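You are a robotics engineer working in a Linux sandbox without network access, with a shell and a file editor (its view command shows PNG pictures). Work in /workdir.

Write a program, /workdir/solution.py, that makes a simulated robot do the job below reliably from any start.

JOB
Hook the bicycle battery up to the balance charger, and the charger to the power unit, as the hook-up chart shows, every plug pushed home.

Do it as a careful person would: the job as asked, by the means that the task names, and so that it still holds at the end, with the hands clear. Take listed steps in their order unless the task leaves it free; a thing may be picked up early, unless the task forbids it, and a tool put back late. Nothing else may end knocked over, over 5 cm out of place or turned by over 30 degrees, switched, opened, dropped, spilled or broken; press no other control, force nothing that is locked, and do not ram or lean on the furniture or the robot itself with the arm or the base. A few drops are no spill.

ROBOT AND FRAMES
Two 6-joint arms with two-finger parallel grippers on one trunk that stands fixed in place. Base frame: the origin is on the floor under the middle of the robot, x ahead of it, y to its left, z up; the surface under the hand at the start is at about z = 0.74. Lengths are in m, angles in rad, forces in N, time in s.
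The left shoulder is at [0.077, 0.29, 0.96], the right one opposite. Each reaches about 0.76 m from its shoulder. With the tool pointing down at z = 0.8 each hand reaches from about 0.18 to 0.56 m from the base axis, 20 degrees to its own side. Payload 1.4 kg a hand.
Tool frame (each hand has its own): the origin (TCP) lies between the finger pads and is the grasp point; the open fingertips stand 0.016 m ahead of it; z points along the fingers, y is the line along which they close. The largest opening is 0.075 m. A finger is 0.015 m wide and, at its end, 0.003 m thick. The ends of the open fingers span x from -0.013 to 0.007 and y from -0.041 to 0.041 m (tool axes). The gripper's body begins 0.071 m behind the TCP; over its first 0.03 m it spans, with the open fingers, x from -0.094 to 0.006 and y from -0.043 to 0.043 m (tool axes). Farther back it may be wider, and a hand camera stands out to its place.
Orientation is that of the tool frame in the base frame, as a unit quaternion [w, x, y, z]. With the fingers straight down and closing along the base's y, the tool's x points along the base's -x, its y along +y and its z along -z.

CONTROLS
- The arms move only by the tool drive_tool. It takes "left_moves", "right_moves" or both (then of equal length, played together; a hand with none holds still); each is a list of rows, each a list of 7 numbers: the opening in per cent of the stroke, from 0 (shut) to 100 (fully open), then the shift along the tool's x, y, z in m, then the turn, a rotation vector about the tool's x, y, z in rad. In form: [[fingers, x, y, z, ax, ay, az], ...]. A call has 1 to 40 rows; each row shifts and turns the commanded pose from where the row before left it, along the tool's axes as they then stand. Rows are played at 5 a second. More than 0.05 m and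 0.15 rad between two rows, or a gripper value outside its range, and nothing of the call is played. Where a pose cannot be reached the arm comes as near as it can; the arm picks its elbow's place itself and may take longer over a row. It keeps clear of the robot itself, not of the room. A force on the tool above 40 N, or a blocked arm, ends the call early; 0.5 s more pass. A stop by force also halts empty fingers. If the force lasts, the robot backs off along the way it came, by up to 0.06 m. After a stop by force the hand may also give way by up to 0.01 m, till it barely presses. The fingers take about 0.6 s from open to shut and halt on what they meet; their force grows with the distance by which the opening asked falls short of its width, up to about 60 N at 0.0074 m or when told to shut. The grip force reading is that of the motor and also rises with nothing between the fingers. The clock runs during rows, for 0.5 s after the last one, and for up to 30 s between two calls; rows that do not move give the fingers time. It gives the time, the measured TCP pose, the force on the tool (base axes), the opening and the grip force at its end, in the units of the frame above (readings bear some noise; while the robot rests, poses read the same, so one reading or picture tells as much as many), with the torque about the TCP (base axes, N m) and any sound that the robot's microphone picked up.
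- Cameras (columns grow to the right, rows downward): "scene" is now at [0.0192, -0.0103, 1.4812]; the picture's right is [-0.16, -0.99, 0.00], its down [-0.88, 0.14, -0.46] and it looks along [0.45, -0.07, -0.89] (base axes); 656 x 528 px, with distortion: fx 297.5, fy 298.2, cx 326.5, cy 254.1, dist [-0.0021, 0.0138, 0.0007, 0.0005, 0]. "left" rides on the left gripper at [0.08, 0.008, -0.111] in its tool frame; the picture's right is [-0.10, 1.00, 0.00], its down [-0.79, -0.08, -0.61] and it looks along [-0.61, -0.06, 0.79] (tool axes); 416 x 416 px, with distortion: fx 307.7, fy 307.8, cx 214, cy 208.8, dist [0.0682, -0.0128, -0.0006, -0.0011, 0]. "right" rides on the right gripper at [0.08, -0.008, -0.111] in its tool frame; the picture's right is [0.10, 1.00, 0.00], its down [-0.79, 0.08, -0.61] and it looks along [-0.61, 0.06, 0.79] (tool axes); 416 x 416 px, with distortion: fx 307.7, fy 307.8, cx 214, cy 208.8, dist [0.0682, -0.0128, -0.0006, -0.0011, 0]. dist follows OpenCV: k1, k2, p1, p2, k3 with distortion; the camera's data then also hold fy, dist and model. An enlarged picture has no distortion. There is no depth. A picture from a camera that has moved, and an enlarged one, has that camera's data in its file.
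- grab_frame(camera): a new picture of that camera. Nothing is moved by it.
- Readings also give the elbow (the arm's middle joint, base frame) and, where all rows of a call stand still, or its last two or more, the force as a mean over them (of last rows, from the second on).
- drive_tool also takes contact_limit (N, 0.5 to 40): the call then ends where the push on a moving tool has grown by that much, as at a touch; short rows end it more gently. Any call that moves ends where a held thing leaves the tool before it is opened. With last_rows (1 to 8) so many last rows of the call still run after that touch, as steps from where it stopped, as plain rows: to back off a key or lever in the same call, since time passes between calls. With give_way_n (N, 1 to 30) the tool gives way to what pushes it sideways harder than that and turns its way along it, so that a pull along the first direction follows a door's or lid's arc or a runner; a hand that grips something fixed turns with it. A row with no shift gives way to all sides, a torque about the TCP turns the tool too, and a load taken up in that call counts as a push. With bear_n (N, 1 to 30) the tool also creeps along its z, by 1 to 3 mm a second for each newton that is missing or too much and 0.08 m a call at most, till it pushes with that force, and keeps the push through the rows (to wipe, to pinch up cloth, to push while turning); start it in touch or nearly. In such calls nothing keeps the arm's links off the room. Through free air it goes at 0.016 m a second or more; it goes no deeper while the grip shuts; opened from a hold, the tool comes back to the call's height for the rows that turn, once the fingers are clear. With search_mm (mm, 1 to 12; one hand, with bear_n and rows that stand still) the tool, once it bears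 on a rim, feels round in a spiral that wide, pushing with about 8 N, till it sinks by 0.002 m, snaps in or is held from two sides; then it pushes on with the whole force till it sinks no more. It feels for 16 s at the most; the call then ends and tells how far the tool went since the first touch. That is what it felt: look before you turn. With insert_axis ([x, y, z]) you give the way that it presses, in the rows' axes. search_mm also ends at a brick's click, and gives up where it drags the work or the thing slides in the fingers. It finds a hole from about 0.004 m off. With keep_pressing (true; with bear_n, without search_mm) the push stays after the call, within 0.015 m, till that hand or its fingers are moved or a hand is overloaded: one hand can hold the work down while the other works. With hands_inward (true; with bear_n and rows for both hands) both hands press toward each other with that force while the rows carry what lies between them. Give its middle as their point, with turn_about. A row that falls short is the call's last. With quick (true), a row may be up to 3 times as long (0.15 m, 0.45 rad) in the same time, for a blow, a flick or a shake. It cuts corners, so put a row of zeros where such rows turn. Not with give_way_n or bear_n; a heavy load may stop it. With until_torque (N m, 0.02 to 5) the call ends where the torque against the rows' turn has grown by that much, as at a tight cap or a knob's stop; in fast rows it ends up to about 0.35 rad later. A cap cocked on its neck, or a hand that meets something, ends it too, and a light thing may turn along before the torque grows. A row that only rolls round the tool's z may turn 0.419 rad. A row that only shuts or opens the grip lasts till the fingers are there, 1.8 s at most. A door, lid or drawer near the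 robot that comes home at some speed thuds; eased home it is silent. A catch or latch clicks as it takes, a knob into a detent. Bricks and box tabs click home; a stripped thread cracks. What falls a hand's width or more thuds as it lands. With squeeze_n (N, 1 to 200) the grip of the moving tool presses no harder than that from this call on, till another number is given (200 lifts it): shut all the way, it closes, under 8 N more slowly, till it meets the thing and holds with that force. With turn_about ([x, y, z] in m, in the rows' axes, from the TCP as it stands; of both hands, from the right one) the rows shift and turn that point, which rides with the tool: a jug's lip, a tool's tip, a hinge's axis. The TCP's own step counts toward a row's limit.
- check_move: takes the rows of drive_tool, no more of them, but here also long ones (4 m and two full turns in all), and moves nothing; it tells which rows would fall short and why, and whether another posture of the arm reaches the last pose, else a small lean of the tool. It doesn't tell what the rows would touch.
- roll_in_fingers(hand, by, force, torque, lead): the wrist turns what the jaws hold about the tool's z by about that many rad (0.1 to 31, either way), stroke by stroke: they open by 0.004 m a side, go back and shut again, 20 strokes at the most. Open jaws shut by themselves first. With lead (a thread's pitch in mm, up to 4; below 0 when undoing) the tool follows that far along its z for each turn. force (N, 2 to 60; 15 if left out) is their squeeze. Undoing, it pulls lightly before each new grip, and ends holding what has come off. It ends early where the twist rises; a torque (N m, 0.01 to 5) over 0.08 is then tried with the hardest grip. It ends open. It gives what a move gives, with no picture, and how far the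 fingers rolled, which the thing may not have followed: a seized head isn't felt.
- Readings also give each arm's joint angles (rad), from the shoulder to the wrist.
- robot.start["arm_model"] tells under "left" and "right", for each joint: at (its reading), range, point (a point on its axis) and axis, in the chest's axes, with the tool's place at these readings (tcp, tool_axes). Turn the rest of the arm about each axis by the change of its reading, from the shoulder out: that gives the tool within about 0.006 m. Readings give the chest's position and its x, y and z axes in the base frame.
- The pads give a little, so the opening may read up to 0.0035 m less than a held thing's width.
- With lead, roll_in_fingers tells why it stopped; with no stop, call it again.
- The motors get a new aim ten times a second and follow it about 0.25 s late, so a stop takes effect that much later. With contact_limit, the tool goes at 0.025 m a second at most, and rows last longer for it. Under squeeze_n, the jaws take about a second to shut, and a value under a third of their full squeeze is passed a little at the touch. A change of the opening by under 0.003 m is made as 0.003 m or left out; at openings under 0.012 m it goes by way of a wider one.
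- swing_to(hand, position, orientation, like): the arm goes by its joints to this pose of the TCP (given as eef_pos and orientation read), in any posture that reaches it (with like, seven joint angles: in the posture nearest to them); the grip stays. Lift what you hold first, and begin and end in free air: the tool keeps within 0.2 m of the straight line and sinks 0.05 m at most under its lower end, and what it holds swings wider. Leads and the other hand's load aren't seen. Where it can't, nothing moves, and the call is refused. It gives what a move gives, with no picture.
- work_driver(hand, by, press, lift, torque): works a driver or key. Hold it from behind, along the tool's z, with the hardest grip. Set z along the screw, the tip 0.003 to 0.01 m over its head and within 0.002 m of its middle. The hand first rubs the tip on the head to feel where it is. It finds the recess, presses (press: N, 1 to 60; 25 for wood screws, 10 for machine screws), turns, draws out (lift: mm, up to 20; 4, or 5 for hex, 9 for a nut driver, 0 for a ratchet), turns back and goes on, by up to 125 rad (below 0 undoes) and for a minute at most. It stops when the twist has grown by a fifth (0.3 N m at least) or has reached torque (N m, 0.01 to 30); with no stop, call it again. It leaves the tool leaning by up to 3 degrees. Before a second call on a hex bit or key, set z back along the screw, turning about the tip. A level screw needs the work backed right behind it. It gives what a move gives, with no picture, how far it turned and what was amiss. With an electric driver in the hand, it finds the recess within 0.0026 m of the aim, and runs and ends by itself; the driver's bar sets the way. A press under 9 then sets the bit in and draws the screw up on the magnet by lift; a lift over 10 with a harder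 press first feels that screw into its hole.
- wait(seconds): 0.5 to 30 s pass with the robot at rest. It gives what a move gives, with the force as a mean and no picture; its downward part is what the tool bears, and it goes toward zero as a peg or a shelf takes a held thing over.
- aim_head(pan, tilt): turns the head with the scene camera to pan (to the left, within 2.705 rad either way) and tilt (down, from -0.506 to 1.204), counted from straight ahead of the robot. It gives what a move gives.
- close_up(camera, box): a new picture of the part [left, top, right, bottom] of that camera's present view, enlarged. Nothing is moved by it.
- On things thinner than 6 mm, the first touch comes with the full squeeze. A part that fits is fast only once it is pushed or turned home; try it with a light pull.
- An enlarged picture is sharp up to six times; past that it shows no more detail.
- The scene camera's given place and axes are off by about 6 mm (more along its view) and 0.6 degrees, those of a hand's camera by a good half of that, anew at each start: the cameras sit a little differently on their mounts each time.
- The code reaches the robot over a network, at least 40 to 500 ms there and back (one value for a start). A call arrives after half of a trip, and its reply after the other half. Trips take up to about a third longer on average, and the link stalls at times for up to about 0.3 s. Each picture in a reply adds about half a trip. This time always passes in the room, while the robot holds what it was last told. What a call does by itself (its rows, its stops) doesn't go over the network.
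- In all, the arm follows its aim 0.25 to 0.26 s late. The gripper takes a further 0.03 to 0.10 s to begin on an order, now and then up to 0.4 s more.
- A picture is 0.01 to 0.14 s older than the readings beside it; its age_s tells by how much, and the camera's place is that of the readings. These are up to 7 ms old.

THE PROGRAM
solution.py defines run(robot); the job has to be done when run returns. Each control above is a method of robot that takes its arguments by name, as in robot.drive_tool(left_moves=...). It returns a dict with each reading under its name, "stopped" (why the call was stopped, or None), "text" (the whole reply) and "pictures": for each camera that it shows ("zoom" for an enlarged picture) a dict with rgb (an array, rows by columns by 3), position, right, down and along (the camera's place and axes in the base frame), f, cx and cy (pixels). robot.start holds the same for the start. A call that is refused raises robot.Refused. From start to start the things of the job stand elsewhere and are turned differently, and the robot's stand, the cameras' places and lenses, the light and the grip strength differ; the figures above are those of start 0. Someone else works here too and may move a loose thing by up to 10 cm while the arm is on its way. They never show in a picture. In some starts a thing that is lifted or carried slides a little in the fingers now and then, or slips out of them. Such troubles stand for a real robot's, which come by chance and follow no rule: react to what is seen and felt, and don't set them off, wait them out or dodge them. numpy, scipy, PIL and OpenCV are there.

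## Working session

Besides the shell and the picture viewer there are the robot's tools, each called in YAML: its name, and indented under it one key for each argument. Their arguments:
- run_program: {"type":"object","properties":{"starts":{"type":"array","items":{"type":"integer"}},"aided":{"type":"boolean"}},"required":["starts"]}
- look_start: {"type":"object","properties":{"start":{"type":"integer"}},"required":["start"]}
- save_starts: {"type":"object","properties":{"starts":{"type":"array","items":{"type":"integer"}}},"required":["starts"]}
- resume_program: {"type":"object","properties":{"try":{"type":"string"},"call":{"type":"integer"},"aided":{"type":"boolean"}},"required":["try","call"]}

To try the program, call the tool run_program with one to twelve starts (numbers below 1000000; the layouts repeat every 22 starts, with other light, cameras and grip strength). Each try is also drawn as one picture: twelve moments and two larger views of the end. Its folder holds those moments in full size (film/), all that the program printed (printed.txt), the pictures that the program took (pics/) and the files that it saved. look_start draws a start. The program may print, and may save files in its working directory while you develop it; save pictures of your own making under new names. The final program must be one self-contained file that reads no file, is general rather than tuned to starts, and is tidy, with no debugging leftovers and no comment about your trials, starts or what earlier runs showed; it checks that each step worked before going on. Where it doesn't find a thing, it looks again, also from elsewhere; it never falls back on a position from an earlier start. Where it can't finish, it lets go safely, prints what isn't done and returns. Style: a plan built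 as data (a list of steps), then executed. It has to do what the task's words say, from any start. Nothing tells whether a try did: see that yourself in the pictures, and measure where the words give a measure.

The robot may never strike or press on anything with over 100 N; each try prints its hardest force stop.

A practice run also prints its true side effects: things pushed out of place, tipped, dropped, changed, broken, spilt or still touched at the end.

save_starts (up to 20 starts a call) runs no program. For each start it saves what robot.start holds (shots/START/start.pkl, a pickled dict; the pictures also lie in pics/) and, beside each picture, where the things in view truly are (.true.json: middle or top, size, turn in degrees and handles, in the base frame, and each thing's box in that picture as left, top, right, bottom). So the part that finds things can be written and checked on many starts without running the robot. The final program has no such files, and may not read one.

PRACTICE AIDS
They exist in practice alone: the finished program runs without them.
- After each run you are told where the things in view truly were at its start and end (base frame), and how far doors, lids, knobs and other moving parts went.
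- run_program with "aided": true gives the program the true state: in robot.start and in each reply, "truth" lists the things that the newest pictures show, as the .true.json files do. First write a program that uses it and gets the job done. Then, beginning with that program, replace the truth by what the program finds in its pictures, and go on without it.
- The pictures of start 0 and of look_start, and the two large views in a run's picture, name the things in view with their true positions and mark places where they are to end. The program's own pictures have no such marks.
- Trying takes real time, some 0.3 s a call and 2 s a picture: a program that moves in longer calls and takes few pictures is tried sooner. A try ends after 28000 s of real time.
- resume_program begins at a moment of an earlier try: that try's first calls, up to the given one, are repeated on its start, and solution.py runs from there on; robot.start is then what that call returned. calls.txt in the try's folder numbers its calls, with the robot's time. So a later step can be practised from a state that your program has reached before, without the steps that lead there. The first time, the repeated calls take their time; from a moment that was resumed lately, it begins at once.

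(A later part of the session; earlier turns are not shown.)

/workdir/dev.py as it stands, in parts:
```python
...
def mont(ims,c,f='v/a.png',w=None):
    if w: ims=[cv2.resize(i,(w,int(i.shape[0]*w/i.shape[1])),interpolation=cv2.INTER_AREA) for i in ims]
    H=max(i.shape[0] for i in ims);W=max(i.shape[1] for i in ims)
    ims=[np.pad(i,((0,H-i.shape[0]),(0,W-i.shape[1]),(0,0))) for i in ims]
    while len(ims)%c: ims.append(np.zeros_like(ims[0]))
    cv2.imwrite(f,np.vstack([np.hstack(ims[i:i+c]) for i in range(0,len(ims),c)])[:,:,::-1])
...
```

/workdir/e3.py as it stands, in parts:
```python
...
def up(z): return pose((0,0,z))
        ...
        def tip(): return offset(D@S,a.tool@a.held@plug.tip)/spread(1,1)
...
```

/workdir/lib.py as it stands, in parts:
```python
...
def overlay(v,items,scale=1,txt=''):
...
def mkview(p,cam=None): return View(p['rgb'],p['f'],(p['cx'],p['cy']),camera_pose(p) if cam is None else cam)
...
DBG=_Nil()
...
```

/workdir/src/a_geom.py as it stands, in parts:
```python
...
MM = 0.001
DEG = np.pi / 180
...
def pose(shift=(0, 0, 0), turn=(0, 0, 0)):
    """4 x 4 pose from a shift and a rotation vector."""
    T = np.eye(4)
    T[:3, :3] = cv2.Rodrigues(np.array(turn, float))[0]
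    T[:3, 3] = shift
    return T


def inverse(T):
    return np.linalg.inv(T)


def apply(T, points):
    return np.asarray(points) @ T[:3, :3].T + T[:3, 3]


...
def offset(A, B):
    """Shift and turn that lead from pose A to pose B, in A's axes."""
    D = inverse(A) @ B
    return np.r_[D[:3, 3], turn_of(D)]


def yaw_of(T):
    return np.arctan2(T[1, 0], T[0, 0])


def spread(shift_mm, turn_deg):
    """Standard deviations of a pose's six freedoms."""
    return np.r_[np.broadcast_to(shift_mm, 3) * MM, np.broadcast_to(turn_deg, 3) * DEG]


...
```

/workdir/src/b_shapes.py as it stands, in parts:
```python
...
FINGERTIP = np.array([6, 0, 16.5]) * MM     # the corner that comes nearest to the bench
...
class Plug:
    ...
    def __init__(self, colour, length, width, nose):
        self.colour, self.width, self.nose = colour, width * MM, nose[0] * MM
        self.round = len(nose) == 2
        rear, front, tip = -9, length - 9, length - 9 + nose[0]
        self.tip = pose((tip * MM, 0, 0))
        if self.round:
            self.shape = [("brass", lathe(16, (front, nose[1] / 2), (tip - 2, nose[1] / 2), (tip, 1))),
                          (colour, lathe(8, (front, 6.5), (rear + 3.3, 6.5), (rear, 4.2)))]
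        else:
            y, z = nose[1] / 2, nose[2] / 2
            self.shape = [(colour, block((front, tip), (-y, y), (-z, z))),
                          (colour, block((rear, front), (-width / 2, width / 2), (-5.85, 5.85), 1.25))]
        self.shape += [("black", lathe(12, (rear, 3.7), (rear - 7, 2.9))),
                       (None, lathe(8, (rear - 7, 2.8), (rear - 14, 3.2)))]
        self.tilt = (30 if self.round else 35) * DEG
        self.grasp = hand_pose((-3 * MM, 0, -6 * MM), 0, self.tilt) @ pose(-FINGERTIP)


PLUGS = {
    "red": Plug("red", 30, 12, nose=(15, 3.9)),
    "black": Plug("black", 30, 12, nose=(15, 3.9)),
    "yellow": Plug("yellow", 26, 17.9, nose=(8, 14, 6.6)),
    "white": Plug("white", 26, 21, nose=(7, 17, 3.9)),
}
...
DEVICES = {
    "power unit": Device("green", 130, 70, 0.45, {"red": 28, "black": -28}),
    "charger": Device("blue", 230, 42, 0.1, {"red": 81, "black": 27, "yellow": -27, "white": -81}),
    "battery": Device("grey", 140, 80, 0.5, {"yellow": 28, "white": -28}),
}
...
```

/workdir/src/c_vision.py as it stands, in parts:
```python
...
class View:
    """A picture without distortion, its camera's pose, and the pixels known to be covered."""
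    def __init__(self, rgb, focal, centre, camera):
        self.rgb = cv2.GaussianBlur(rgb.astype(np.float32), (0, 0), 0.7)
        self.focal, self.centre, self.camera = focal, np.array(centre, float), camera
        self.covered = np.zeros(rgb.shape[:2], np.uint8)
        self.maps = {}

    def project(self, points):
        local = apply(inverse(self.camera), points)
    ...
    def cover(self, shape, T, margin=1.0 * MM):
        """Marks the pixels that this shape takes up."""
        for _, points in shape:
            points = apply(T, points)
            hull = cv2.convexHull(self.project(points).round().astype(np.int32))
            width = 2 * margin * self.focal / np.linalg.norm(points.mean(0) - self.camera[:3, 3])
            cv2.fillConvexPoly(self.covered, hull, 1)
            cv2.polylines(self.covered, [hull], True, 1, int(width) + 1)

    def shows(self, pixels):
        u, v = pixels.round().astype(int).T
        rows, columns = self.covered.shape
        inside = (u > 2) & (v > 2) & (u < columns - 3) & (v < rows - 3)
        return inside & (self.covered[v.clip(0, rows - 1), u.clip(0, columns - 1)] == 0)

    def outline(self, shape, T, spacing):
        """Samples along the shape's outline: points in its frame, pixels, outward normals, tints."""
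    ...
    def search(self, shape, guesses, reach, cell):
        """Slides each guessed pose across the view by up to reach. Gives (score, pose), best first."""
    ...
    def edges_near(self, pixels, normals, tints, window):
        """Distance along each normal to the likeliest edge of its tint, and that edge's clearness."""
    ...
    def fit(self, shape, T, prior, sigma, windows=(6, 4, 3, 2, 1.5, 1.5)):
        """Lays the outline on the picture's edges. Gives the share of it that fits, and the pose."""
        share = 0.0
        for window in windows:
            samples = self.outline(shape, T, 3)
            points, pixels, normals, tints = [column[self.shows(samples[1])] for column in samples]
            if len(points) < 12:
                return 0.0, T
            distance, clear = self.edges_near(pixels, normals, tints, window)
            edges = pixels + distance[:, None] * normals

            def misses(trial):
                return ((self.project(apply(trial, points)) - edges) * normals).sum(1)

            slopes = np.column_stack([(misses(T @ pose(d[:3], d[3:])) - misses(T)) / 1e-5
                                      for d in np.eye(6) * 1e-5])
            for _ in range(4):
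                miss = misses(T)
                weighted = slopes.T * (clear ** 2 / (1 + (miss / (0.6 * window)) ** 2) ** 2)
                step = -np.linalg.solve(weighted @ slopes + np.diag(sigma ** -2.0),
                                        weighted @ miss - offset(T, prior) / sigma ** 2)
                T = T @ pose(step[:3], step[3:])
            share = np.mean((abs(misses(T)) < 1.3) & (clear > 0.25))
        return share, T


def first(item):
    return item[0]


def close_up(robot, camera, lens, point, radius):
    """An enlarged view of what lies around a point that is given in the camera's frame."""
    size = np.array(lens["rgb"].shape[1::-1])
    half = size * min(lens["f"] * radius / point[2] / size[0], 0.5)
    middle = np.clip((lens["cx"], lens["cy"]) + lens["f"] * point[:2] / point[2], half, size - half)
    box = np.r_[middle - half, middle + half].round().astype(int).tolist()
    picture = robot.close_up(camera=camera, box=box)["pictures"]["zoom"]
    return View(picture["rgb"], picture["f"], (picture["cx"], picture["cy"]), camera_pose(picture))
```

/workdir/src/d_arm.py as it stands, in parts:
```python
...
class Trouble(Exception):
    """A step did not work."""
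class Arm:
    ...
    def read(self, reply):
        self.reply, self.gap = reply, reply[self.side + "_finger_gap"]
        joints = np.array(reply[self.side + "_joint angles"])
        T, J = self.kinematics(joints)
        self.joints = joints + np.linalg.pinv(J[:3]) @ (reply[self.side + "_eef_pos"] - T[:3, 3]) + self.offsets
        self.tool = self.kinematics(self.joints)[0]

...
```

```bash
cd /workdir && grep -v settle runs/014_start*/notes.txt
```

```text
[6 11] fingers 0.99 [-5.77 -1.17  3.93]
[8 13] device 1.00 [ 2.28 15.38 21.41  2.41 -4.29 -0.84]
[8 13] offsets [-2.27  3.03  0.   -2.87  3.8  -2.04 -2.63]
[10 16] plug 1.00 [-1.6   2.91 -1.12  0.16  0.96  0.15]
[13 18] plug 0.95 [ 0.24  0.39  0.79  0.15 -0.36  0.06]
[15 20] touch err [-0.29  0.02 -1.75 -0.23  0.22  0.19]
[16 20] plug 0.91 [-1.58 -0.16 -2.33 -0.06 -0.06  0.2 ]
[16 20] grasp err [ 1.29  0.17  0.58 -0.17  0.28 -0.01]
[17 22] gap 16.80 53.20
[19 23] held 0.94 [-2.76 -0.1  -0.    0.1   0.18 -0.07] 16.80
[21 25] device 0.99 [ 0.09 -2.67 -1.99 -0.03  0.26 -0.36]
[21 25] tip [-23.51   1.16   1.89  -0.21  -0.12   0.15]
[25 29] device 0.99 [-0.5  -0.6  -0.48  0.07 -0.05  0.35]
[25 29] tip [-5.21  1.    0.21 -0.09 -0.05 -0.42]
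[27 30] device 1.00 [ 0.45 -0.08  0.49  0.05 -0.11 -0.01]
[27 30] tip [-4.53  0.05 -0.44  0.11  0.28  0.21]
[28 30]    truth [array([-2.48,  0.21,  0.  , -0.  ])]
[30 31] device 0.99 [ 0.07 -1.08 -1.03 -0.1   0.07 -0.09]
[30 31] PUSH [0] seen [-1.66  0.28  0.3  -0.35  0.51  0.53] [-6.1, -2.3, 2.6]
[31 31]    truth [array([0.52, 0.45, 1.  , 1.  ])]
[33 32] device 0.98 [ 1.12 -1.1   0.68 -0.1  -0.15 -0.22]
[33 32] PUSH [3] seen [-0.3   0.8   0.31 -0.31  0.46  0.52] [-9.1, -2.4, 4.8]
[34 32]    truth [array([1.52, 0.44, 1.  , 1.  ])]
[36 34] device 1.00 [ 6.39 -5.38  1.08 -0.12 -0.28  2.28]
[36 34] PUSH [7] seen [ 0.14  0.47  0.33 -0.15 -0.1  -2.75] [-11.4, -3.5, 1.7]
[37 34]    truth [array([ 2.51, -0.26,  1.  , -2.  ])]
[39 37] device 0.99 [ 6.66  4.6  -0.79  0.02  0.08 -3.54]
[39 37] PUSH [12, 4] seen [1.95 0.24 0.33 0.64 0.08 4.22] [-8.0, -1.6, 1.6]
[40 37]    truth [array([3.96, 0.19, 1.  , 4.  ])]
[41 40]    TEXT None ['heard: snap']
[42 40] device 1.00 [-0.56  0.37 -0.42  0.08  0.1   0.02]
[42 40] PUSH [18, 4] seen [6.42 0.18 0.34 0.18 0.68 0.09] [-7.4, -2.5, 3.4]
[43 40]    truth [array([8., 0., 1., 0.])]
[45 45] device 0.99 [0.13 0.02 0.17 0.03 0.01 0.02]
[45 45] PUSH [24, 4] seen [ 6.43  0.2   0.33 -0.09  0.56  0.23] [-5.6, 0.1, 5.1]
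[46 45]    truth [array([8., 0., 1., 0.])]
[47 48]    TEXT stopped in row 13 (right hand): the arm was blocked; the commanded pose is now the measured one []
[47 48] the right arm was held up (stopped in row 13 (right hand): the arm was blocked; the commanded pose is now the measured one)
[48 48] device 0.99 [-5.06 -2.   -0.04 -0.09  0.35  0.14]
[48 48] PUSH [30, 4] seen [6.06 0.04 0.32 0.7  2.38 0.21] [-2.4, -0.1, -3.7]
[49 48]    truth [array([8., 0., 1., 0.])]
[55 57]    truth []
[57 62] fingers 1.00 [-0.04 -0.47  1.08]
[59 64] device 0.88 [ 10.5  -22.46  26.56  -6.01  -5.35   3.05]
[59 64] offsets [-1.71  3.3   0.   -3.71  6.66 -0.8  -5.07]
[61 66] plug 0.87 [-1.74 -2.72 -6.61 -0.31  0.07  1.  ]
[66 70] plug 0.88 [-3.07  0.34  3.48  0.09  0.57  0.21]
[68 73] touch err [ 0.16 -0.57 -0.16 -0.15 -0.14  0.04]
[69 73] plug 0.73 [-2.45 -0.19 -2.28 -0.04  0.59 -0.24]
[69 73] grasp err [ 2.6  -0.37  2.14 -0.11 -0.73  0.28]
[70 74] gap 10.60 52.80
[72 76] held 0.75 [-6.67  0.02  0.37 -0.01  3.28  0.03] 10.60
[74 78] device 0.86 [ 1.03  2.35 -1.81 -0.04  0.28  0.5 ]
[74 78] tip [-25.83  -0.63   1.98   0.36  -0.01  -0.17]
[78 81] device 0.77 [-0.25  0.06  0.25 -0.1  -0.01 -0.03]
[78 81] tip [-5.66 -0.55  1.    0.06  0.06  0.05]
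[82 85] device 0.77 [-0.14  0.36 -0.77  0.01  0.05  0.08]
[82 85] tip [-3.48 -0.84  1.86 -0.03 -0.16 -0.02]
[86 88] device 0.76 [ 0.06  0.25 -0.16 -0.02 -0.01  0.09]
[86 88] tip [-4.17 -0.47 -0.49 -0.04  0.03 -0.12]
[87 88]    truth [array([-2.5, -1. ,  0. ,  0. ])]
[89 90] device 0.77 [ 0.1   0.45 -0.34  0.08 -0.   -0.09]
[89 90] PUSH [0] seen [ 1.21  0.08 -0.88 -0.04  0.52 -0.02] [-3.2, 1.9, 0.4]
[90 90]    truth [array([2.5, 0. , 0. , 0. ])]
[92 92] device 0.76 [ 1.61  1.48  0.62  0.07 -0.23  0.18]
[92 92] PUSH [3] seen [ 3.2   0.12 -1.19  0.23  0.4  -0.25] [-5.6, 1.7, 0.2]
[93 92]    truth [array([4.5, 0. , 0. , 0. ])]
[95 94] device 0.76 [ 3.59  3.06  1.26  0.09 -0.25 -0.8 ]
[95 94] PUSH [7] seen [ 4.01  0.14 -1.11 -0.03  0.12  1.06] [-8.5, 0.5, -1.4]
[96 94]    truth [array([5.02, 0.22, 0.  , 1.  ])]
[98 96] device 0.78 [ 0.63 -1.3  -1.51  0.03  0.21  0.67]
[98 96] PUSH [12, 4] seen [ 8.28  0.09 -1.07  0.54  0.86 -1.24] [-9.6, 2.8, 2.3]
[99 96]    truth [array([ 9.5 , -0.39,  0.  , -1.  ])]
[101 100] device 0.78 [ 0.3  -0.01  0.23 -0.14 -0.03  0.18]
[101 100] PUSH [18, 4] seen [ 9.51  0.14 -1.02  0.45  1.02 -0.6 ] [-5.8, 0.4, 2.2]
[102 100]    truth [array([10.5 , -0.39,  0.  , -1.  ])]
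[104 105] device 0.77 [-0.39  0.21 -0.3   0.04  0.05  0.02]
[104 105] PUSH [24, 4] seen [10.51  0.12 -0.97  0.35  1.03 -0.2 ] [-10.3, 3.3, 0.1]
[105 105]    truth [array([11.5,  0. ,  0. ,  0. ])]
[106 109]    TEXT stopped in row 12 (left hand): the arm was blocked; the commanded pose is now the measured one ['heard: snap']
[106 109] the left arm was held up (stopped in row 12 (left hand): the arm was blocked; the commanded pose is now the measured one)
[107 109] device 0.77 [-3.96  0.75  0.18  0.08  0.19 -0.09]
[107 109] PUSH [30, 4] seen [14.53  0.09 -0.2  -1.18  2.1  -0.28] [-1.7, -1.0, -4.1]
[108 109]    truth [array([15.5,  0. ,  1. ,  0. ])]
[114 119]    truth []
[116 122] fingers 0.85 [-0.04  0.01  0.01]
[117 124] offsets [-2.27  3.03  0.   -2.87  3.8  -2.04 -2.63]
[119 127] plug 1.00 [-2.02 -6.38 -2.58 -0.13  0.56  0.07]
[123 130] plug 0.97 [-1.14  0.88 -0.55 -0.   -0.82 -0.02]
[125 133] touch err [-2.25 -1.13 -0.77  0.07  0.47  0.  ]
[126 133] plug 0.94 [-0.86  1.01 -1.32 -0.16 -0.13  0.11]
[126 133] grasp err [-1.4  -2.14  0.55  0.23  0.6  -0.11]
[127 134] gap 19.70 53.00
[129 136] held 0.94 [-0.04 -0.14 -0.   -0.07 -0.3  -0.32] 19.70
[131 138] device 0.74 [ 9.33 -2.58 -2.35 -0.04  0.16 -1.16]
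[131 138] tip [-27.71   0.77   3.11  -0.43   0.1    1.67]
[135 142] device 0.62 [-0.46 -0.76 -0.39  0.07 -0.18  0.37]
[135 142] tip [-5.14  0.06  1.36 -0.2   0.26 -0.33]
[139 145] device 0.62 [ 0.07  0.32 -0.4   0.02  0.02 -0.04]
[139 145] tip [-3.82 -0.86  0.5  -0.16  0.02 -0.06]
[142 147] device 0.62 [-0.36  0.65  0.05  0.01 -0.04  0.06]
[142 147] tip [-3.79 -0.84  0.48 -0.15  0.02 -0.03]
[144 149] device 0.63 [-0.23  0.6   0.18  0.05  0.02  0.03]
[144 149] tip [-3.79 -0.81  0.47 -0.11 -0.01 -0.09]
[148 152] device 0.62 [-0.51  0.27 -0.33 -0.09  0.04  0.12]
[148 152] tip [-3.76 -0.84  0.47 -0.12 -0.03 -0.06]
[149 152]    truth [array([-1.5, -1. ,  1. ,  0. ])]
[151 154] device 0.62 [ 1.36 -1.74 -0.21  0.18 -0.01 -0.1 ]
[151 154] PUSH [0] seen [-3.74 -0.79  0.45 -0.74  0.77  0.16] [-7.2, -1.8, 6.0]
[152 154]    truth [array([-0.5 , -0.71,  1.  ,  1.  ])]
[154 156] device 0.61 [ 1.67 -1.98  0.43 -0.25 -0.25 -0.29]
[154 156] PUSH [3] seen [-1.34 -0.25  0.63 -0.33  0.68  0.48] [-10.9, -2.7, 7.8]
[155 156]    truth [array([ 1.5 , -0.71,  1.  ,  1.  ])]
[157 157] device 0.61 [ 2.83 -2.16  0.8  -0.16 -0.22  0.47]
[157 157] PUSH [7] seen [-0.3   0.01  0.74 -0.09  0.22 -0.47] [-11.1, -1.6, 3.6]
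[158 157]    truth [array([ 2.08,  0.11,  1.  , -0.  ])]
[159 161]    TEXT None ['heard: snap']
[160 161] device 0.61 [-1.38  0.79 -0.83  0.08  0.21  0.17]
[160 161] PUSH [12, 4] seen [4.48 0.2  0.76 0.04 0.17 0.1 ] [-9.9, -0.7, 4.9]
[161 161]    truth [array([ 7.08,  0.02,  1.  , -0.  ])]
[163 165] device 0.61 [-0.05 -0.03 -0.2  -0.1  -0.04 -0.07]
[163 165] PUSH [18, 4] seen [4.61 0.22 0.7  0.   0.3  0.11] [-9.6, -2.2, 4.3]
[164 165]    truth [array([ 7.08,  0.02,  1.  , -0.  ])]
[165 168]    TEXT stopped in row 12 (right hand): the arm was blocked; the commanded pose is now the measured one []
[165 168] the right arm was held up (stopped in row 12 (right hand): the arm was blocked; the commanded pose is now the measured one)
[166 168] device 0.62 [-1.73  0.96  0.38  0.1   0.2  -0.21]
[166 168] PUSH [24, 4] seen [4.45 0.22 0.74 0.43 0.94 0.56] [-0.8, 1.3, -3.6]
[167 168]    truth [array([ 7.5 , -0.71,  1.  ,  1.  ])]
[168 172]    TEXT stopped in row 14 (right hand): the arm was blocked; the commanded pose is now the measured one []
[168 172] the right arm was held up (stopped in row 14 (right hand): the arm was blocked; the commanded pose is now the measured one)
[169 172] device 0.61 [-1.89  0.33  0.29 -0.02  0.04 -1.76]
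[169 172] PUSH [30, 4] seen [3.86 0.07 0.81 0.48 2.36 2.43] [-2.4, 0.9, -3.4]
[170 172]    truth [array([5.9 , 0.51, 1.  , 2.  ])]
[176 181]    truth []
[178 185] fingers 0.91 [-0.05 -0.    0.04]
[179 187] offsets [-1.71  3.3   0.   -3.71  6.66 -0.8  -5.07]
[181 190] plug 0.90 [-4.84  4.58 -2.21  0.33  0.61  1.42]
[185 193] plug 0.83 [-0.53  0.14 -0.34 -0.06  0.07  0.07]
[187 196] touch err [-0.36  0.16 -0.36 -0.02  0.17  0.02]
[188 196] plug 0.88 [-0.82 -0.53 -2.26  0.21 -0.04 -0.2 ]
[188 196] grasp err [ 0.45  0.7   1.89 -0.22  0.21  0.21]
[189 197] gap 10.60 52.30
[191 198] held 0.65 [-4.26 -0.06  0.08  0.    1.12  0.4 ] 10.60
[193 201] device 0.67 [ 2.35  5.59 -1.86 -0.13  0.25 -1.02]
[193 201] tip [-28.11  -3.49   0.31   0.51   0.47   0.92]
[195 203] device 0.85 [-1.05  0.69 -0.28 -0.33  1.69 -0.5 ]
[195 203] tip [-6.61 -0.55  0.38  0.14 -1.66  0.82]
[199 206] device 0.84 [ 0.47  0.47  0.14  0.02 -1.47  0.08]
[199 206] tip [-3.74 -0.02 -0.32 -0.01  1.51  0.01]
[200 206]    truth [array([-1.94,  0.32,  1.  , -1.  ])]
[202 208] device 0.85 [ 0.19  0.27 -0.54  0.17  1.4   0.2 ]
[202 208] PUSH [0] seen [ 0.12  0.3  -0.77 -0.17 -0.69 -0.28] [-2.7, 1.6, 1.7]
[203 208]    truth [array([ 2.06,  0.39,  0.  , -1.  ])]
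[205 210] device 0.87 [ 0.8   0.97  0.55  0.01 -0.13  0.09]
[205 210] PUSH [3] seen [ 3.06  0.21 -0.22  0.11  0.03 -0.15] [-7.0, 2.2, 2.5]
[206 210]    truth [array([ 5.06,  0.44,  1.  , -1.  ])]
[208 212] device 0.84 [ 2.4   1.77  1.79  0.16 -0.05 -0.25]
[208 212] PUSH [7] seen [ 6.92  0.24  0.08 -0.43 -0.52  0.44] [-5.9, 1.4, -3.0]
[209 212]    truth [array([ 7.64, -0.21,  1.  , -0.  ])]
[211 215] device 0.85 [-0.71  0.07 -1.57 -0.16 -1.61 -0.14]
[211 215] PUSH [12, 4] seen [10.36  0.2  -0.3   0.71  2.62 -0.14] [-7.3, -0.3, 1.2]
[212 215]    truth [array([10.64, -0.5 ,  1.  , -1.  ])]
[213 219]    TEXT None ['heard: snap']
[214 219] device 0.87 [ 0.8  -0.55  1.54  0.04 -0.21  0.06]
[214 219] PUSH [18, 4] seen [14.54  0.13 -0.17  0.01  0.41 -0.12] [-0.9, -2.9, 0.5]
[215 219]    truth [array([15.63, -0.33,  1.  , -1.  ])]
[221 229]    truth []
```

```bash
cd /workdir
cat > /tmp/m.py <<'E'
import sys; sys.path.insert(0,'/workdir')
from lib import *
ims=[]
for s in range(11):
    L=pickle.load(open(f'runs/007_start{s}/log.pkl','rb'))
    for e in L:
        if e[0]=='go' and 'out of reach' in e[4]['text']: print(s,e[1],e[2],[l[:170] for l in e[4]['text'].split('\n') if 'out of reach' in l])
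    V=[mkview(e[2]) for e in L if e[0]=='pic' and e[1]=='scene']
    c=V[0].camera[:3,3];cam=pose(c,np.array([1,-1,0])*np.pi/2**.5);f=(c[2]-.74)/.0007;cen=np.array([.6-c[1],.76-c[0]])/.0007
    im=np.zeros((800,1560,3),np.float32)
    K=lambda f,c:np.array([[f,0,c[0]],[0,f,c[1]],[0,0,1]])
    for v in V:
        H=K(v.focal,v.centre)@v.camera[:3,:3].T@cam[:3,:3]@inverse(K(f,cen))
        cv2.warpPerspective(v.rgb,H,im.shape[1::-1],im,cv2.INTER_LINEAR|cv2.WARP_INVERSE_MAP,cv2.BORDER_TRANSPARENT)
    ims.append(im.astype(np.uint8))
mont(ims,3,w=640)
E
python3 /tmp/m.py
```

```text
2 left [0.31 0.23 0.79] ["left hand out of reach, approached as far as the arm can: row 1 (row 1: the arm would meet the robot's body; short by 0.006 m and 0.0 rad)"]
3 left [0.29 0.25 0.79] ["left hand out of reach, approached as far as the arm can: row 1 (row 1: the arm would meet the robot's body; short by 0.011 m and 0.0 rad)"]
3 right [ 0.32 -0.01  0.83] ["right hand out of reach, approached as far as the arm can: row 12 (row 12: the arm would meet the robot's body; short by 0.01 m and 0.035 rad)"]
3 right [ 0.32 -0.01  0.79] ["right hand out of reach, approached as far as the arm can: row 1 (row 1: the arm would meet the robot's body; short by 0.013 m and 0.0 rad)"]
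9 left [0.29 0.27 0.79] ["left hand out of reach, approached as far as the arm can: row 1 (row 1: the arm would meet the robot's body; short by 0.012 m and 0.0 rad)"]
10 left [0.32 0.11 0.79] ["left hand out of reach, approached as far as the arm can: row 1 (row 1: the arm would meet the robot's body; short by 0.004 m and 0.0 rad)"]
10 right [ 0.27 -0.14  0.79] ["right hand out of reach, approached as far as the arm can: row 1 (row 1: the arm would meet the robot's body; short by 0.013 m and 0.0 rad)"]
```

View /workdir/v/a.png

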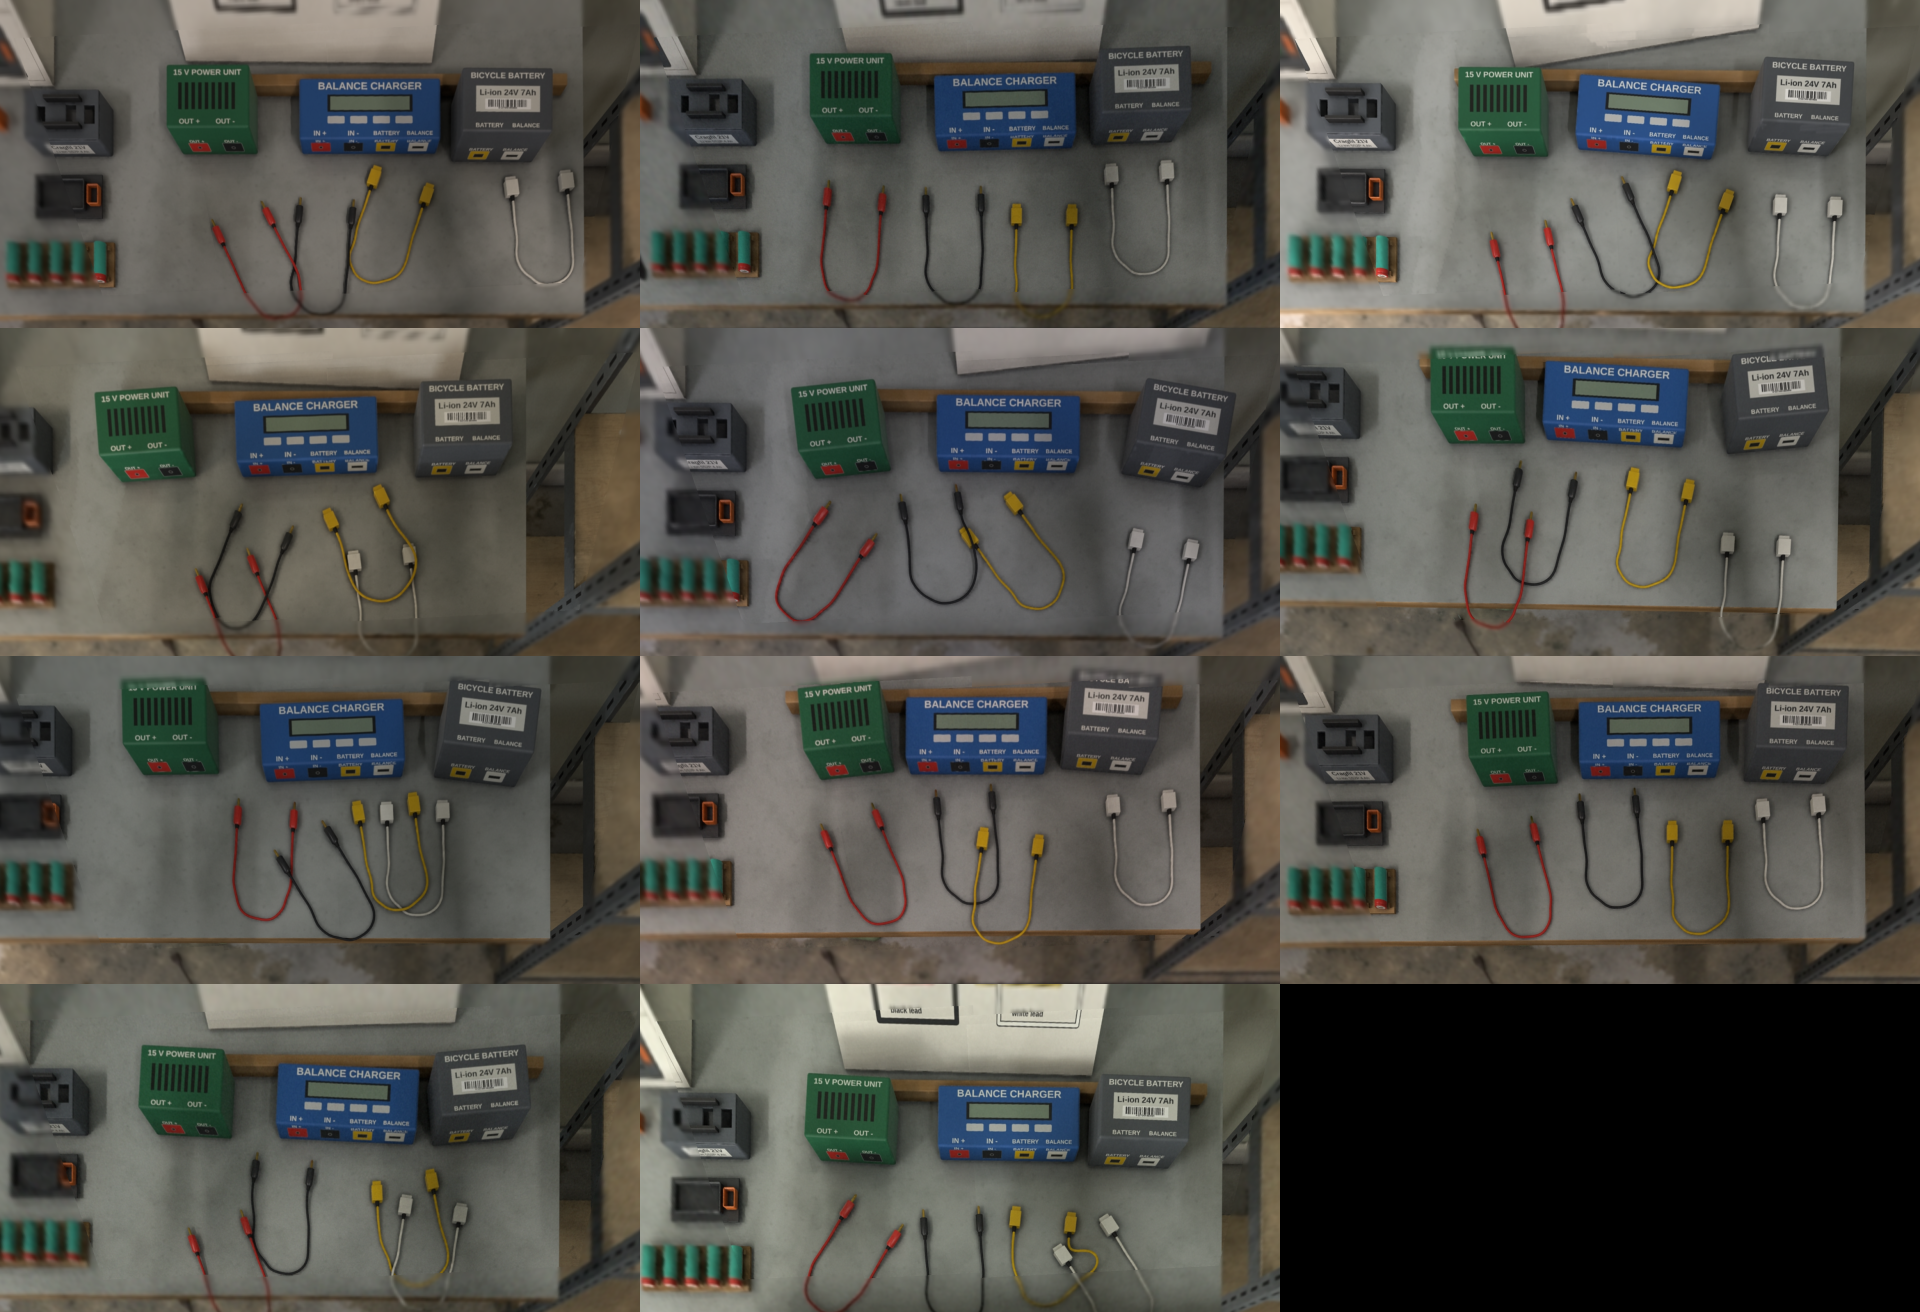

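```bash
cd /workdir && cat > src/f_survey.py <<'E'


# ---------------------------------------------------------------- survey of the bench

BENCH = 0.74
PLUG_HEIGHT = 6 * MM
AREA = np.array([(0.17, -0.50), (0.78, 0.58)])
GRAIN = 0.7 * MM


def flat(x, y, height, yaw):
    """A level pose at this height over the bench."""
    return pose((x, y, BENCH + height), (0, 0, yaw))


def plan_view(views):
    """Joins views from one place into one that looks straight down; later ones lie on top."""
    place = views[0].camera[:3, 3]
    camera = pose(place, np.array([1, -1, 0]) * np.pi / np.sqrt(2))
    focal, centre = (place[2] - BENCH) / GRAIN, (AREA[1] - place[:2])[::-1] / GRAIN
    rays = camera[:3, :3] @ np.column_stack([np.eye(3, 2), [*-centre, focal]])
    rgb = np.zeros((*((AREA[1] - AREA[0]) / GRAIN).astype(int), 3), np.float32)
    for view in views:
        warp = np.column_stack([view.focal * np.eye(3, 2), [*view.centre, 1]]) @ view.camera[:3, :3].T @ rays
        cv2.warpPerspective(view.rgb, warp, rgb.shape[1::-1], rgb, cv2.INTER_LINEAR | cv2.WARP_INVERSE_MAP,
                            cv2.BORDER_TRANSPARENT)
    return View(rgb, focal, centre, camera)


class Survey:
    """What the head's camera shows of the devices and the plugs."""

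    def __init__(self, views):
        self.view = plan_view(views)
        self.devices = {name: self.find_device(name) for name in DEVICES}
        self.depths = {(name, colour): self.depth_in(PLUGS[colour], self.devices[name] @ socket)
                       for name, device in DEVICES.items() for colour, socket in device.sockets.items()}
        for shape, T in self.things():
            self.view.cover(shape, T, 2 * MM)

    def socket(self, name, colour):
        return self.devices[name] @ DEVICES[name].sockets[colour]

    def things(self):
        """Shapes and poses of the devices and of the plugs in their sockets."""
        return [(DEVICES[name].shape, T) for name, T in self.devices.items()] + [
            (PLUGS[colour].shape, self.socket(name, colour) @ PLUGS[colour].at_depth(depth))
            for (name, colour), depth in self.depths.items() if depth is not None]

    def levelled(self, T, height):
        """Moves a pose along the line of sight to its known height."""
        ray = (T - self.view.camera)[:3, 3]
        return flat(*(T[:3, 3] + ray * (BENCH + height - T[2, 3]) / ray[2])[:2], height, yaw_of(T))

    def find_device(self, name):
        shape, fits = DEVICES[name].shape, []
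        guesses = [flat(x, y, 0, yaw * DEG) for x in (0.41, 0.52) for y in np.arange(-0.35, 0.5, 0.1)
                   for yaw in range(-28, 29, 7)]
        for _, T in self.view.search(shape, guesses, 70 * MM, 7)[:3]:
            T = self.view.search(shape, [T @ pose(turn=(0, 0, yaw * DEG)) for yaw in range(-6, 7, 2)], 15 * MM, 3)[0][1]
            fits.append(self.view.fit(shape, T, T, spread(8, (0.5, 0.5, 3))))
        share, T = max(fits, key=first)
        DBG.p("survey", name, share, T[:2, 3] * 1e3, yaw_of(T) / DEG)  #dbg
        if share < 0.45:
            raise Trouble(f"the {name} is not to be seen")
        return self.levelled(T, 0)

    def depth_in(self, plug, socket):
        """How deep a plug sits in this socket, or None if there is none."""
        guesses = [socket @ plug.at_depth(depth) for depth in np.arange(plug.nose, 0, -3 * MM)]
        fits = [self.view.fit(plug.shape, T, T, spread((3, 1, 0.1), (0.1, 0.1, 2)), (3, 2, 1.5))[1] for T in guesses]
        score, T = max([(self.view.likeness(plug, T), T) for T in fits], key=first)
        DBG.p("  socket", plug.colour, score, offset(socket, T @ plug.tip)[:2] * 1e3) if score > .25 else 0  #dbg
        return offset(socket, T @ plug.tip)[0] if score > 0.45 else None

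    def loose(self, plug, count):
        """Poses of up to so many plugs of this kind that lie on the bench."""
        guesses = [flat(x, y, PLUG_HEIGHT, yaw * DEG) for x in (0.3, 0.5) for y in np.arange(-0.38, 0.5, 0.21)
                   for yaw in range(0, 360, 10)]
        found = []
        for _ in range(count):
            fits = [self.view.fit(plug.shape, T, T, spread((5, 5, 0.5), (2, 2, 8)), (4, 3, 2, 1.5))[1]
                    for _, T in self.view.search(plug.shape, guesses, 110 * MM, 3)[:8]]
            score, T = max([(self.view.likeness(plug, T), T) for T in fits], key=first)
            DBG.p("  loose", plug.colour, score, T[:2, 3] * 1e3, yaw_of(T) / DEG)  #dbg
            if score > 0.4:
                found.append(self.levelled(T, PLUG_HEIGHT))
                self.view.cover(plug.shape, T, 2 * MM)
        return found
E
python3 - <<'E'
s=open('/workdir/src/c_vision.py').read()
s=s.replace('''        """Marks the pixels that this shape takes up."""
''','''        """Marks the pixels that this shape takes up."""
        self.maps = {}
''')
s=s.replace('''        return share, T


def first''','''        return share, T

    def likeness(self, plug, T):
        """From 0 to 1, how well the picture has this plug's outline and colour at this pose."""
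        _, pixels, normals, tints = self.outline(plug.shape, T, 2)
        distance, clear = self.edges_near(pixels, normals, tints, 1.5)
        u, v = self.project(apply(T, plug.core)).round().astype(int).T
        colours = self.rgb[v.clip(0, self.rgb.shape[0] - 1), u.clip(0, self.rgb.shape[1] - 1)]
        return (np.mean((abs(distance) < 1.3) * np.minimum(2 * clear, 1) * self.shows(pixels))
                * np.sqrt(np.mean(has_colour(colours / self.ground, plug.colour))))


def has_colour(relative, colour):
    """Whether colours, as ratios to the bench's own, are a lead's colour."""
    r, g, b = np.moveaxis(relative, -1, 0)
    plain = relative.max(-1) < 1.5 * relative.min(-1)
    return {"red": r > 1.8 * g, "yellow": (g > 1.6 * b) & (r > g),
            "white": plain & (g > 1.0), "black": plain & (g < 0.7)}[colour]


def first''')
s=s.replace('''        self.maps = {}

    def project''','''        self.ground, self.maps = np.ones(3), {}

    def project''')
open('/workdir/src/c_vision.py','w').write(s)
s=open('/workdir/src/b_shapes.py').read()
s=s.replace('''pose(-FINGERTIP)
''','''pose(-FINGERTIP)
        self.core = np.array([(x, y * width, 0) for x in range(rear + 3, front - 2, 2) for y in (-0.3, 0, 0.3)]) * MM

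    def at_depth(self, depth):
        """Its pose in a socket's frame with the tip this far in."""
        return pose((depth, 0, 0)) @ inverse(self.tip)
''')
open('/workdir/src/b_shapes.py','w').write(s)
s=open('/workdir/src/f_survey.py').read()
s=s.replace('''        self.depths = {''','''        u, v = self.view.project(apply(self.devices["charger"], (-0.1, 0, 0))).astype(int)
        self.view.ground = np.median(self.view.rgb[v - 100:v + 100, u - 300:u + 300], axis=(0, 1))
        self.depths = {''')
open('/workdir/src/f_survey.py','w').write(s)
E
cat > t2.py <<'E'
import lib
from lib import *
import time
class P:
    def p(s,*a): s.l.append(a)
    def show(s,*a): pass
lib.DBG=D=P();ims=[]
for s in range(11):
    L=pickle.load(open(f'runs/007_start{s}/log.pkl','rb'));tr=[e[1] for e in L if e[0]=='truth'][0];D.l=[]
    t0=time.time();S=Survey([mkview(e[2]) for e in L if e[0]=='pic' and e[1]=='scene']);t1=time.time()
    items=[(sh,T,(0,255,0)) for sh,T in S.things()];E=[]
    for c,pl in PLUGS.items():
        for T in S.loose(pl,3):
            items.append((pl.shape,T,(0,255,0)))
            e=min([offset(pose(t['centre'],(0,0,np.radians(t['yaw']+90)))@pose((.009-(pl.tip[0,3]+.009)/2,0,0)),T)/spread(1,1) for t in tr if t['name']==c+' plug'],key=lambda e:np.hypot(*e[:2]));E.append('%.0f/%.0f'%(np.hypot(*e[:2]),e[5]))
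    print(s,'%.1f %.1f'%(t1-t0,time.time()-t1),' '.join('%s%s %.2f'%('S' if 'socket' in a[0] else '',a[1][0],a[2]) for a in D.l),'\n    ',*E)
    ims.append(overlay(S.view,items))
mont(ims[:4],2,w=960)
E
python3 t2.py
```

```text
0 2.0 5.7 p 0.98 c 0.99 b 0.87 r 0.98 r 0.93 r 0.00 b 0.94 b 0.91 b 0.41 y 0.99 y 0.98 y 0.38 w 1.00 w 1.00 w 0.00 
     9/1 9/0 9/-1 9/-0 90/-1 9/1 8/1 8/-1 9/-1
1 2.0 5.4 p 0.98 c 0.99 b 0.80 r 0.98 r 0.98 r 0.00 b 0.95 b 0.92 b 0.36 y 1.00 y 1.00 y 0.37 w 0.99 w 0.98 w 0.00 
     10/1 10/1 9/0 9/0 10/0 10/-0 10/-1 10/-0
2 1.9 6.8 p 0.99 c 1.00 b 0.84 r 1.00 r 0.99 r 0.14 b 0.95 b 0.94 b 0.34 y 0.99 y 0.99 y 0.45 w 1.00 w 1.00 w 0.08 
     4/0 5/-0 5/0 5/-0 4/-0 4/0 501/-163 5/-1 4/-1
3 2.2 6.8 p 0.99 c 0.98 b 0.78 r 0.99 r 0.99 r 0.00 b 0.90 b 0.84 b 0.23 y 1.00 y 1.00 y 0.14 w 1.00 w 0.87 w 0.00 
     5/1 5/1 5/1 5/2 7/-1 7/-1 6/0 7/0
4 2.1 6.1 p 0.95 c 0.98 b 0.87 r 1.00 r 1.00 r 0.00 b 0.95 b 0.89 b 0.36 y 1.00 y 0.82 y 0.34 w 1.00 w 1.00 w 0.00 
     11/1 9/-0 8/0 9/-0 7/-1 8/-1 4/-0 5/-0
5 2.2 6.3 p 0.81 c 0.99 b 0.81 r 1.00 r 0.98 r 0.23 b 1.00 b 0.94 b 0.49 y 1.00 y 1.00 y 0.47 w 1.00 w 0.98 w 0.00 
     12/-0 10/-1 9/-0 11/-1 497/137 6/-1 8/-0 495/-165 3/-2 5/-1
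6 2.2 6.1 p 0.81 c 0.99 b 0.82 r 1.00 r 1.00 r 0.15 b 1.00 b 0.95 b 0.19 y 1.00 y 1.00 y 0.28 w 1.00 w 0.97 w 0.00 
     15/1 14/1 12/-0 13/0 12/-1 12/-1 12/-1 12/-0
7 2.2 6.0 p 0.89 c 0.98 b 0.72 r 0.99 r 0.98 r 0.16 b 0.93 b 0.91 b 0.58 y 0.99 y 0.99 y 0.40 w 1.00 w 1.00 w 0.00 
     11/1 10/1 11/1 9/1 421/123 12/0 10/0 14/-0 13/-0
8 2.2 6.3 p 0.99 c 0.99 b 0.80 r 0.98 r 0.98 r 0.00 b 0.92 b 0.93 b 0.41 y 1.00 y 0.77 y 0.45 w 1.00 w 1.00 w 0.00 
     7/0 9/1 7/1 6/1 169/175 5/-0 5/-0 506/-0 2/-0 4/-0
9 2.3 6.3 p 0.97 c 0.99 b 0.87 r 0.99 r 0.89 r 0.00 b 0.93 b 0.84 b 0.35 y 1.00 y 1.00 y 0.26 w 1.00 w 0.98 w 0.00 
     8/0 9/0 9/0 9/-1 8/-1 9/-1 9/-1 9/-0
10 2.2 6.3 p 0.99 c 1.00 b 0.55 r 0.98 r 0.99 r 0.00 b 0.94 b 0.94 b 0.36 y 1.00 y 1.00 y 0.36 w 0.95 w 0.97 w 0.59 
     6/0 6/0 5/-0 5/-1 5/-1 5/-1 5/-2 6/-1 201/54
```

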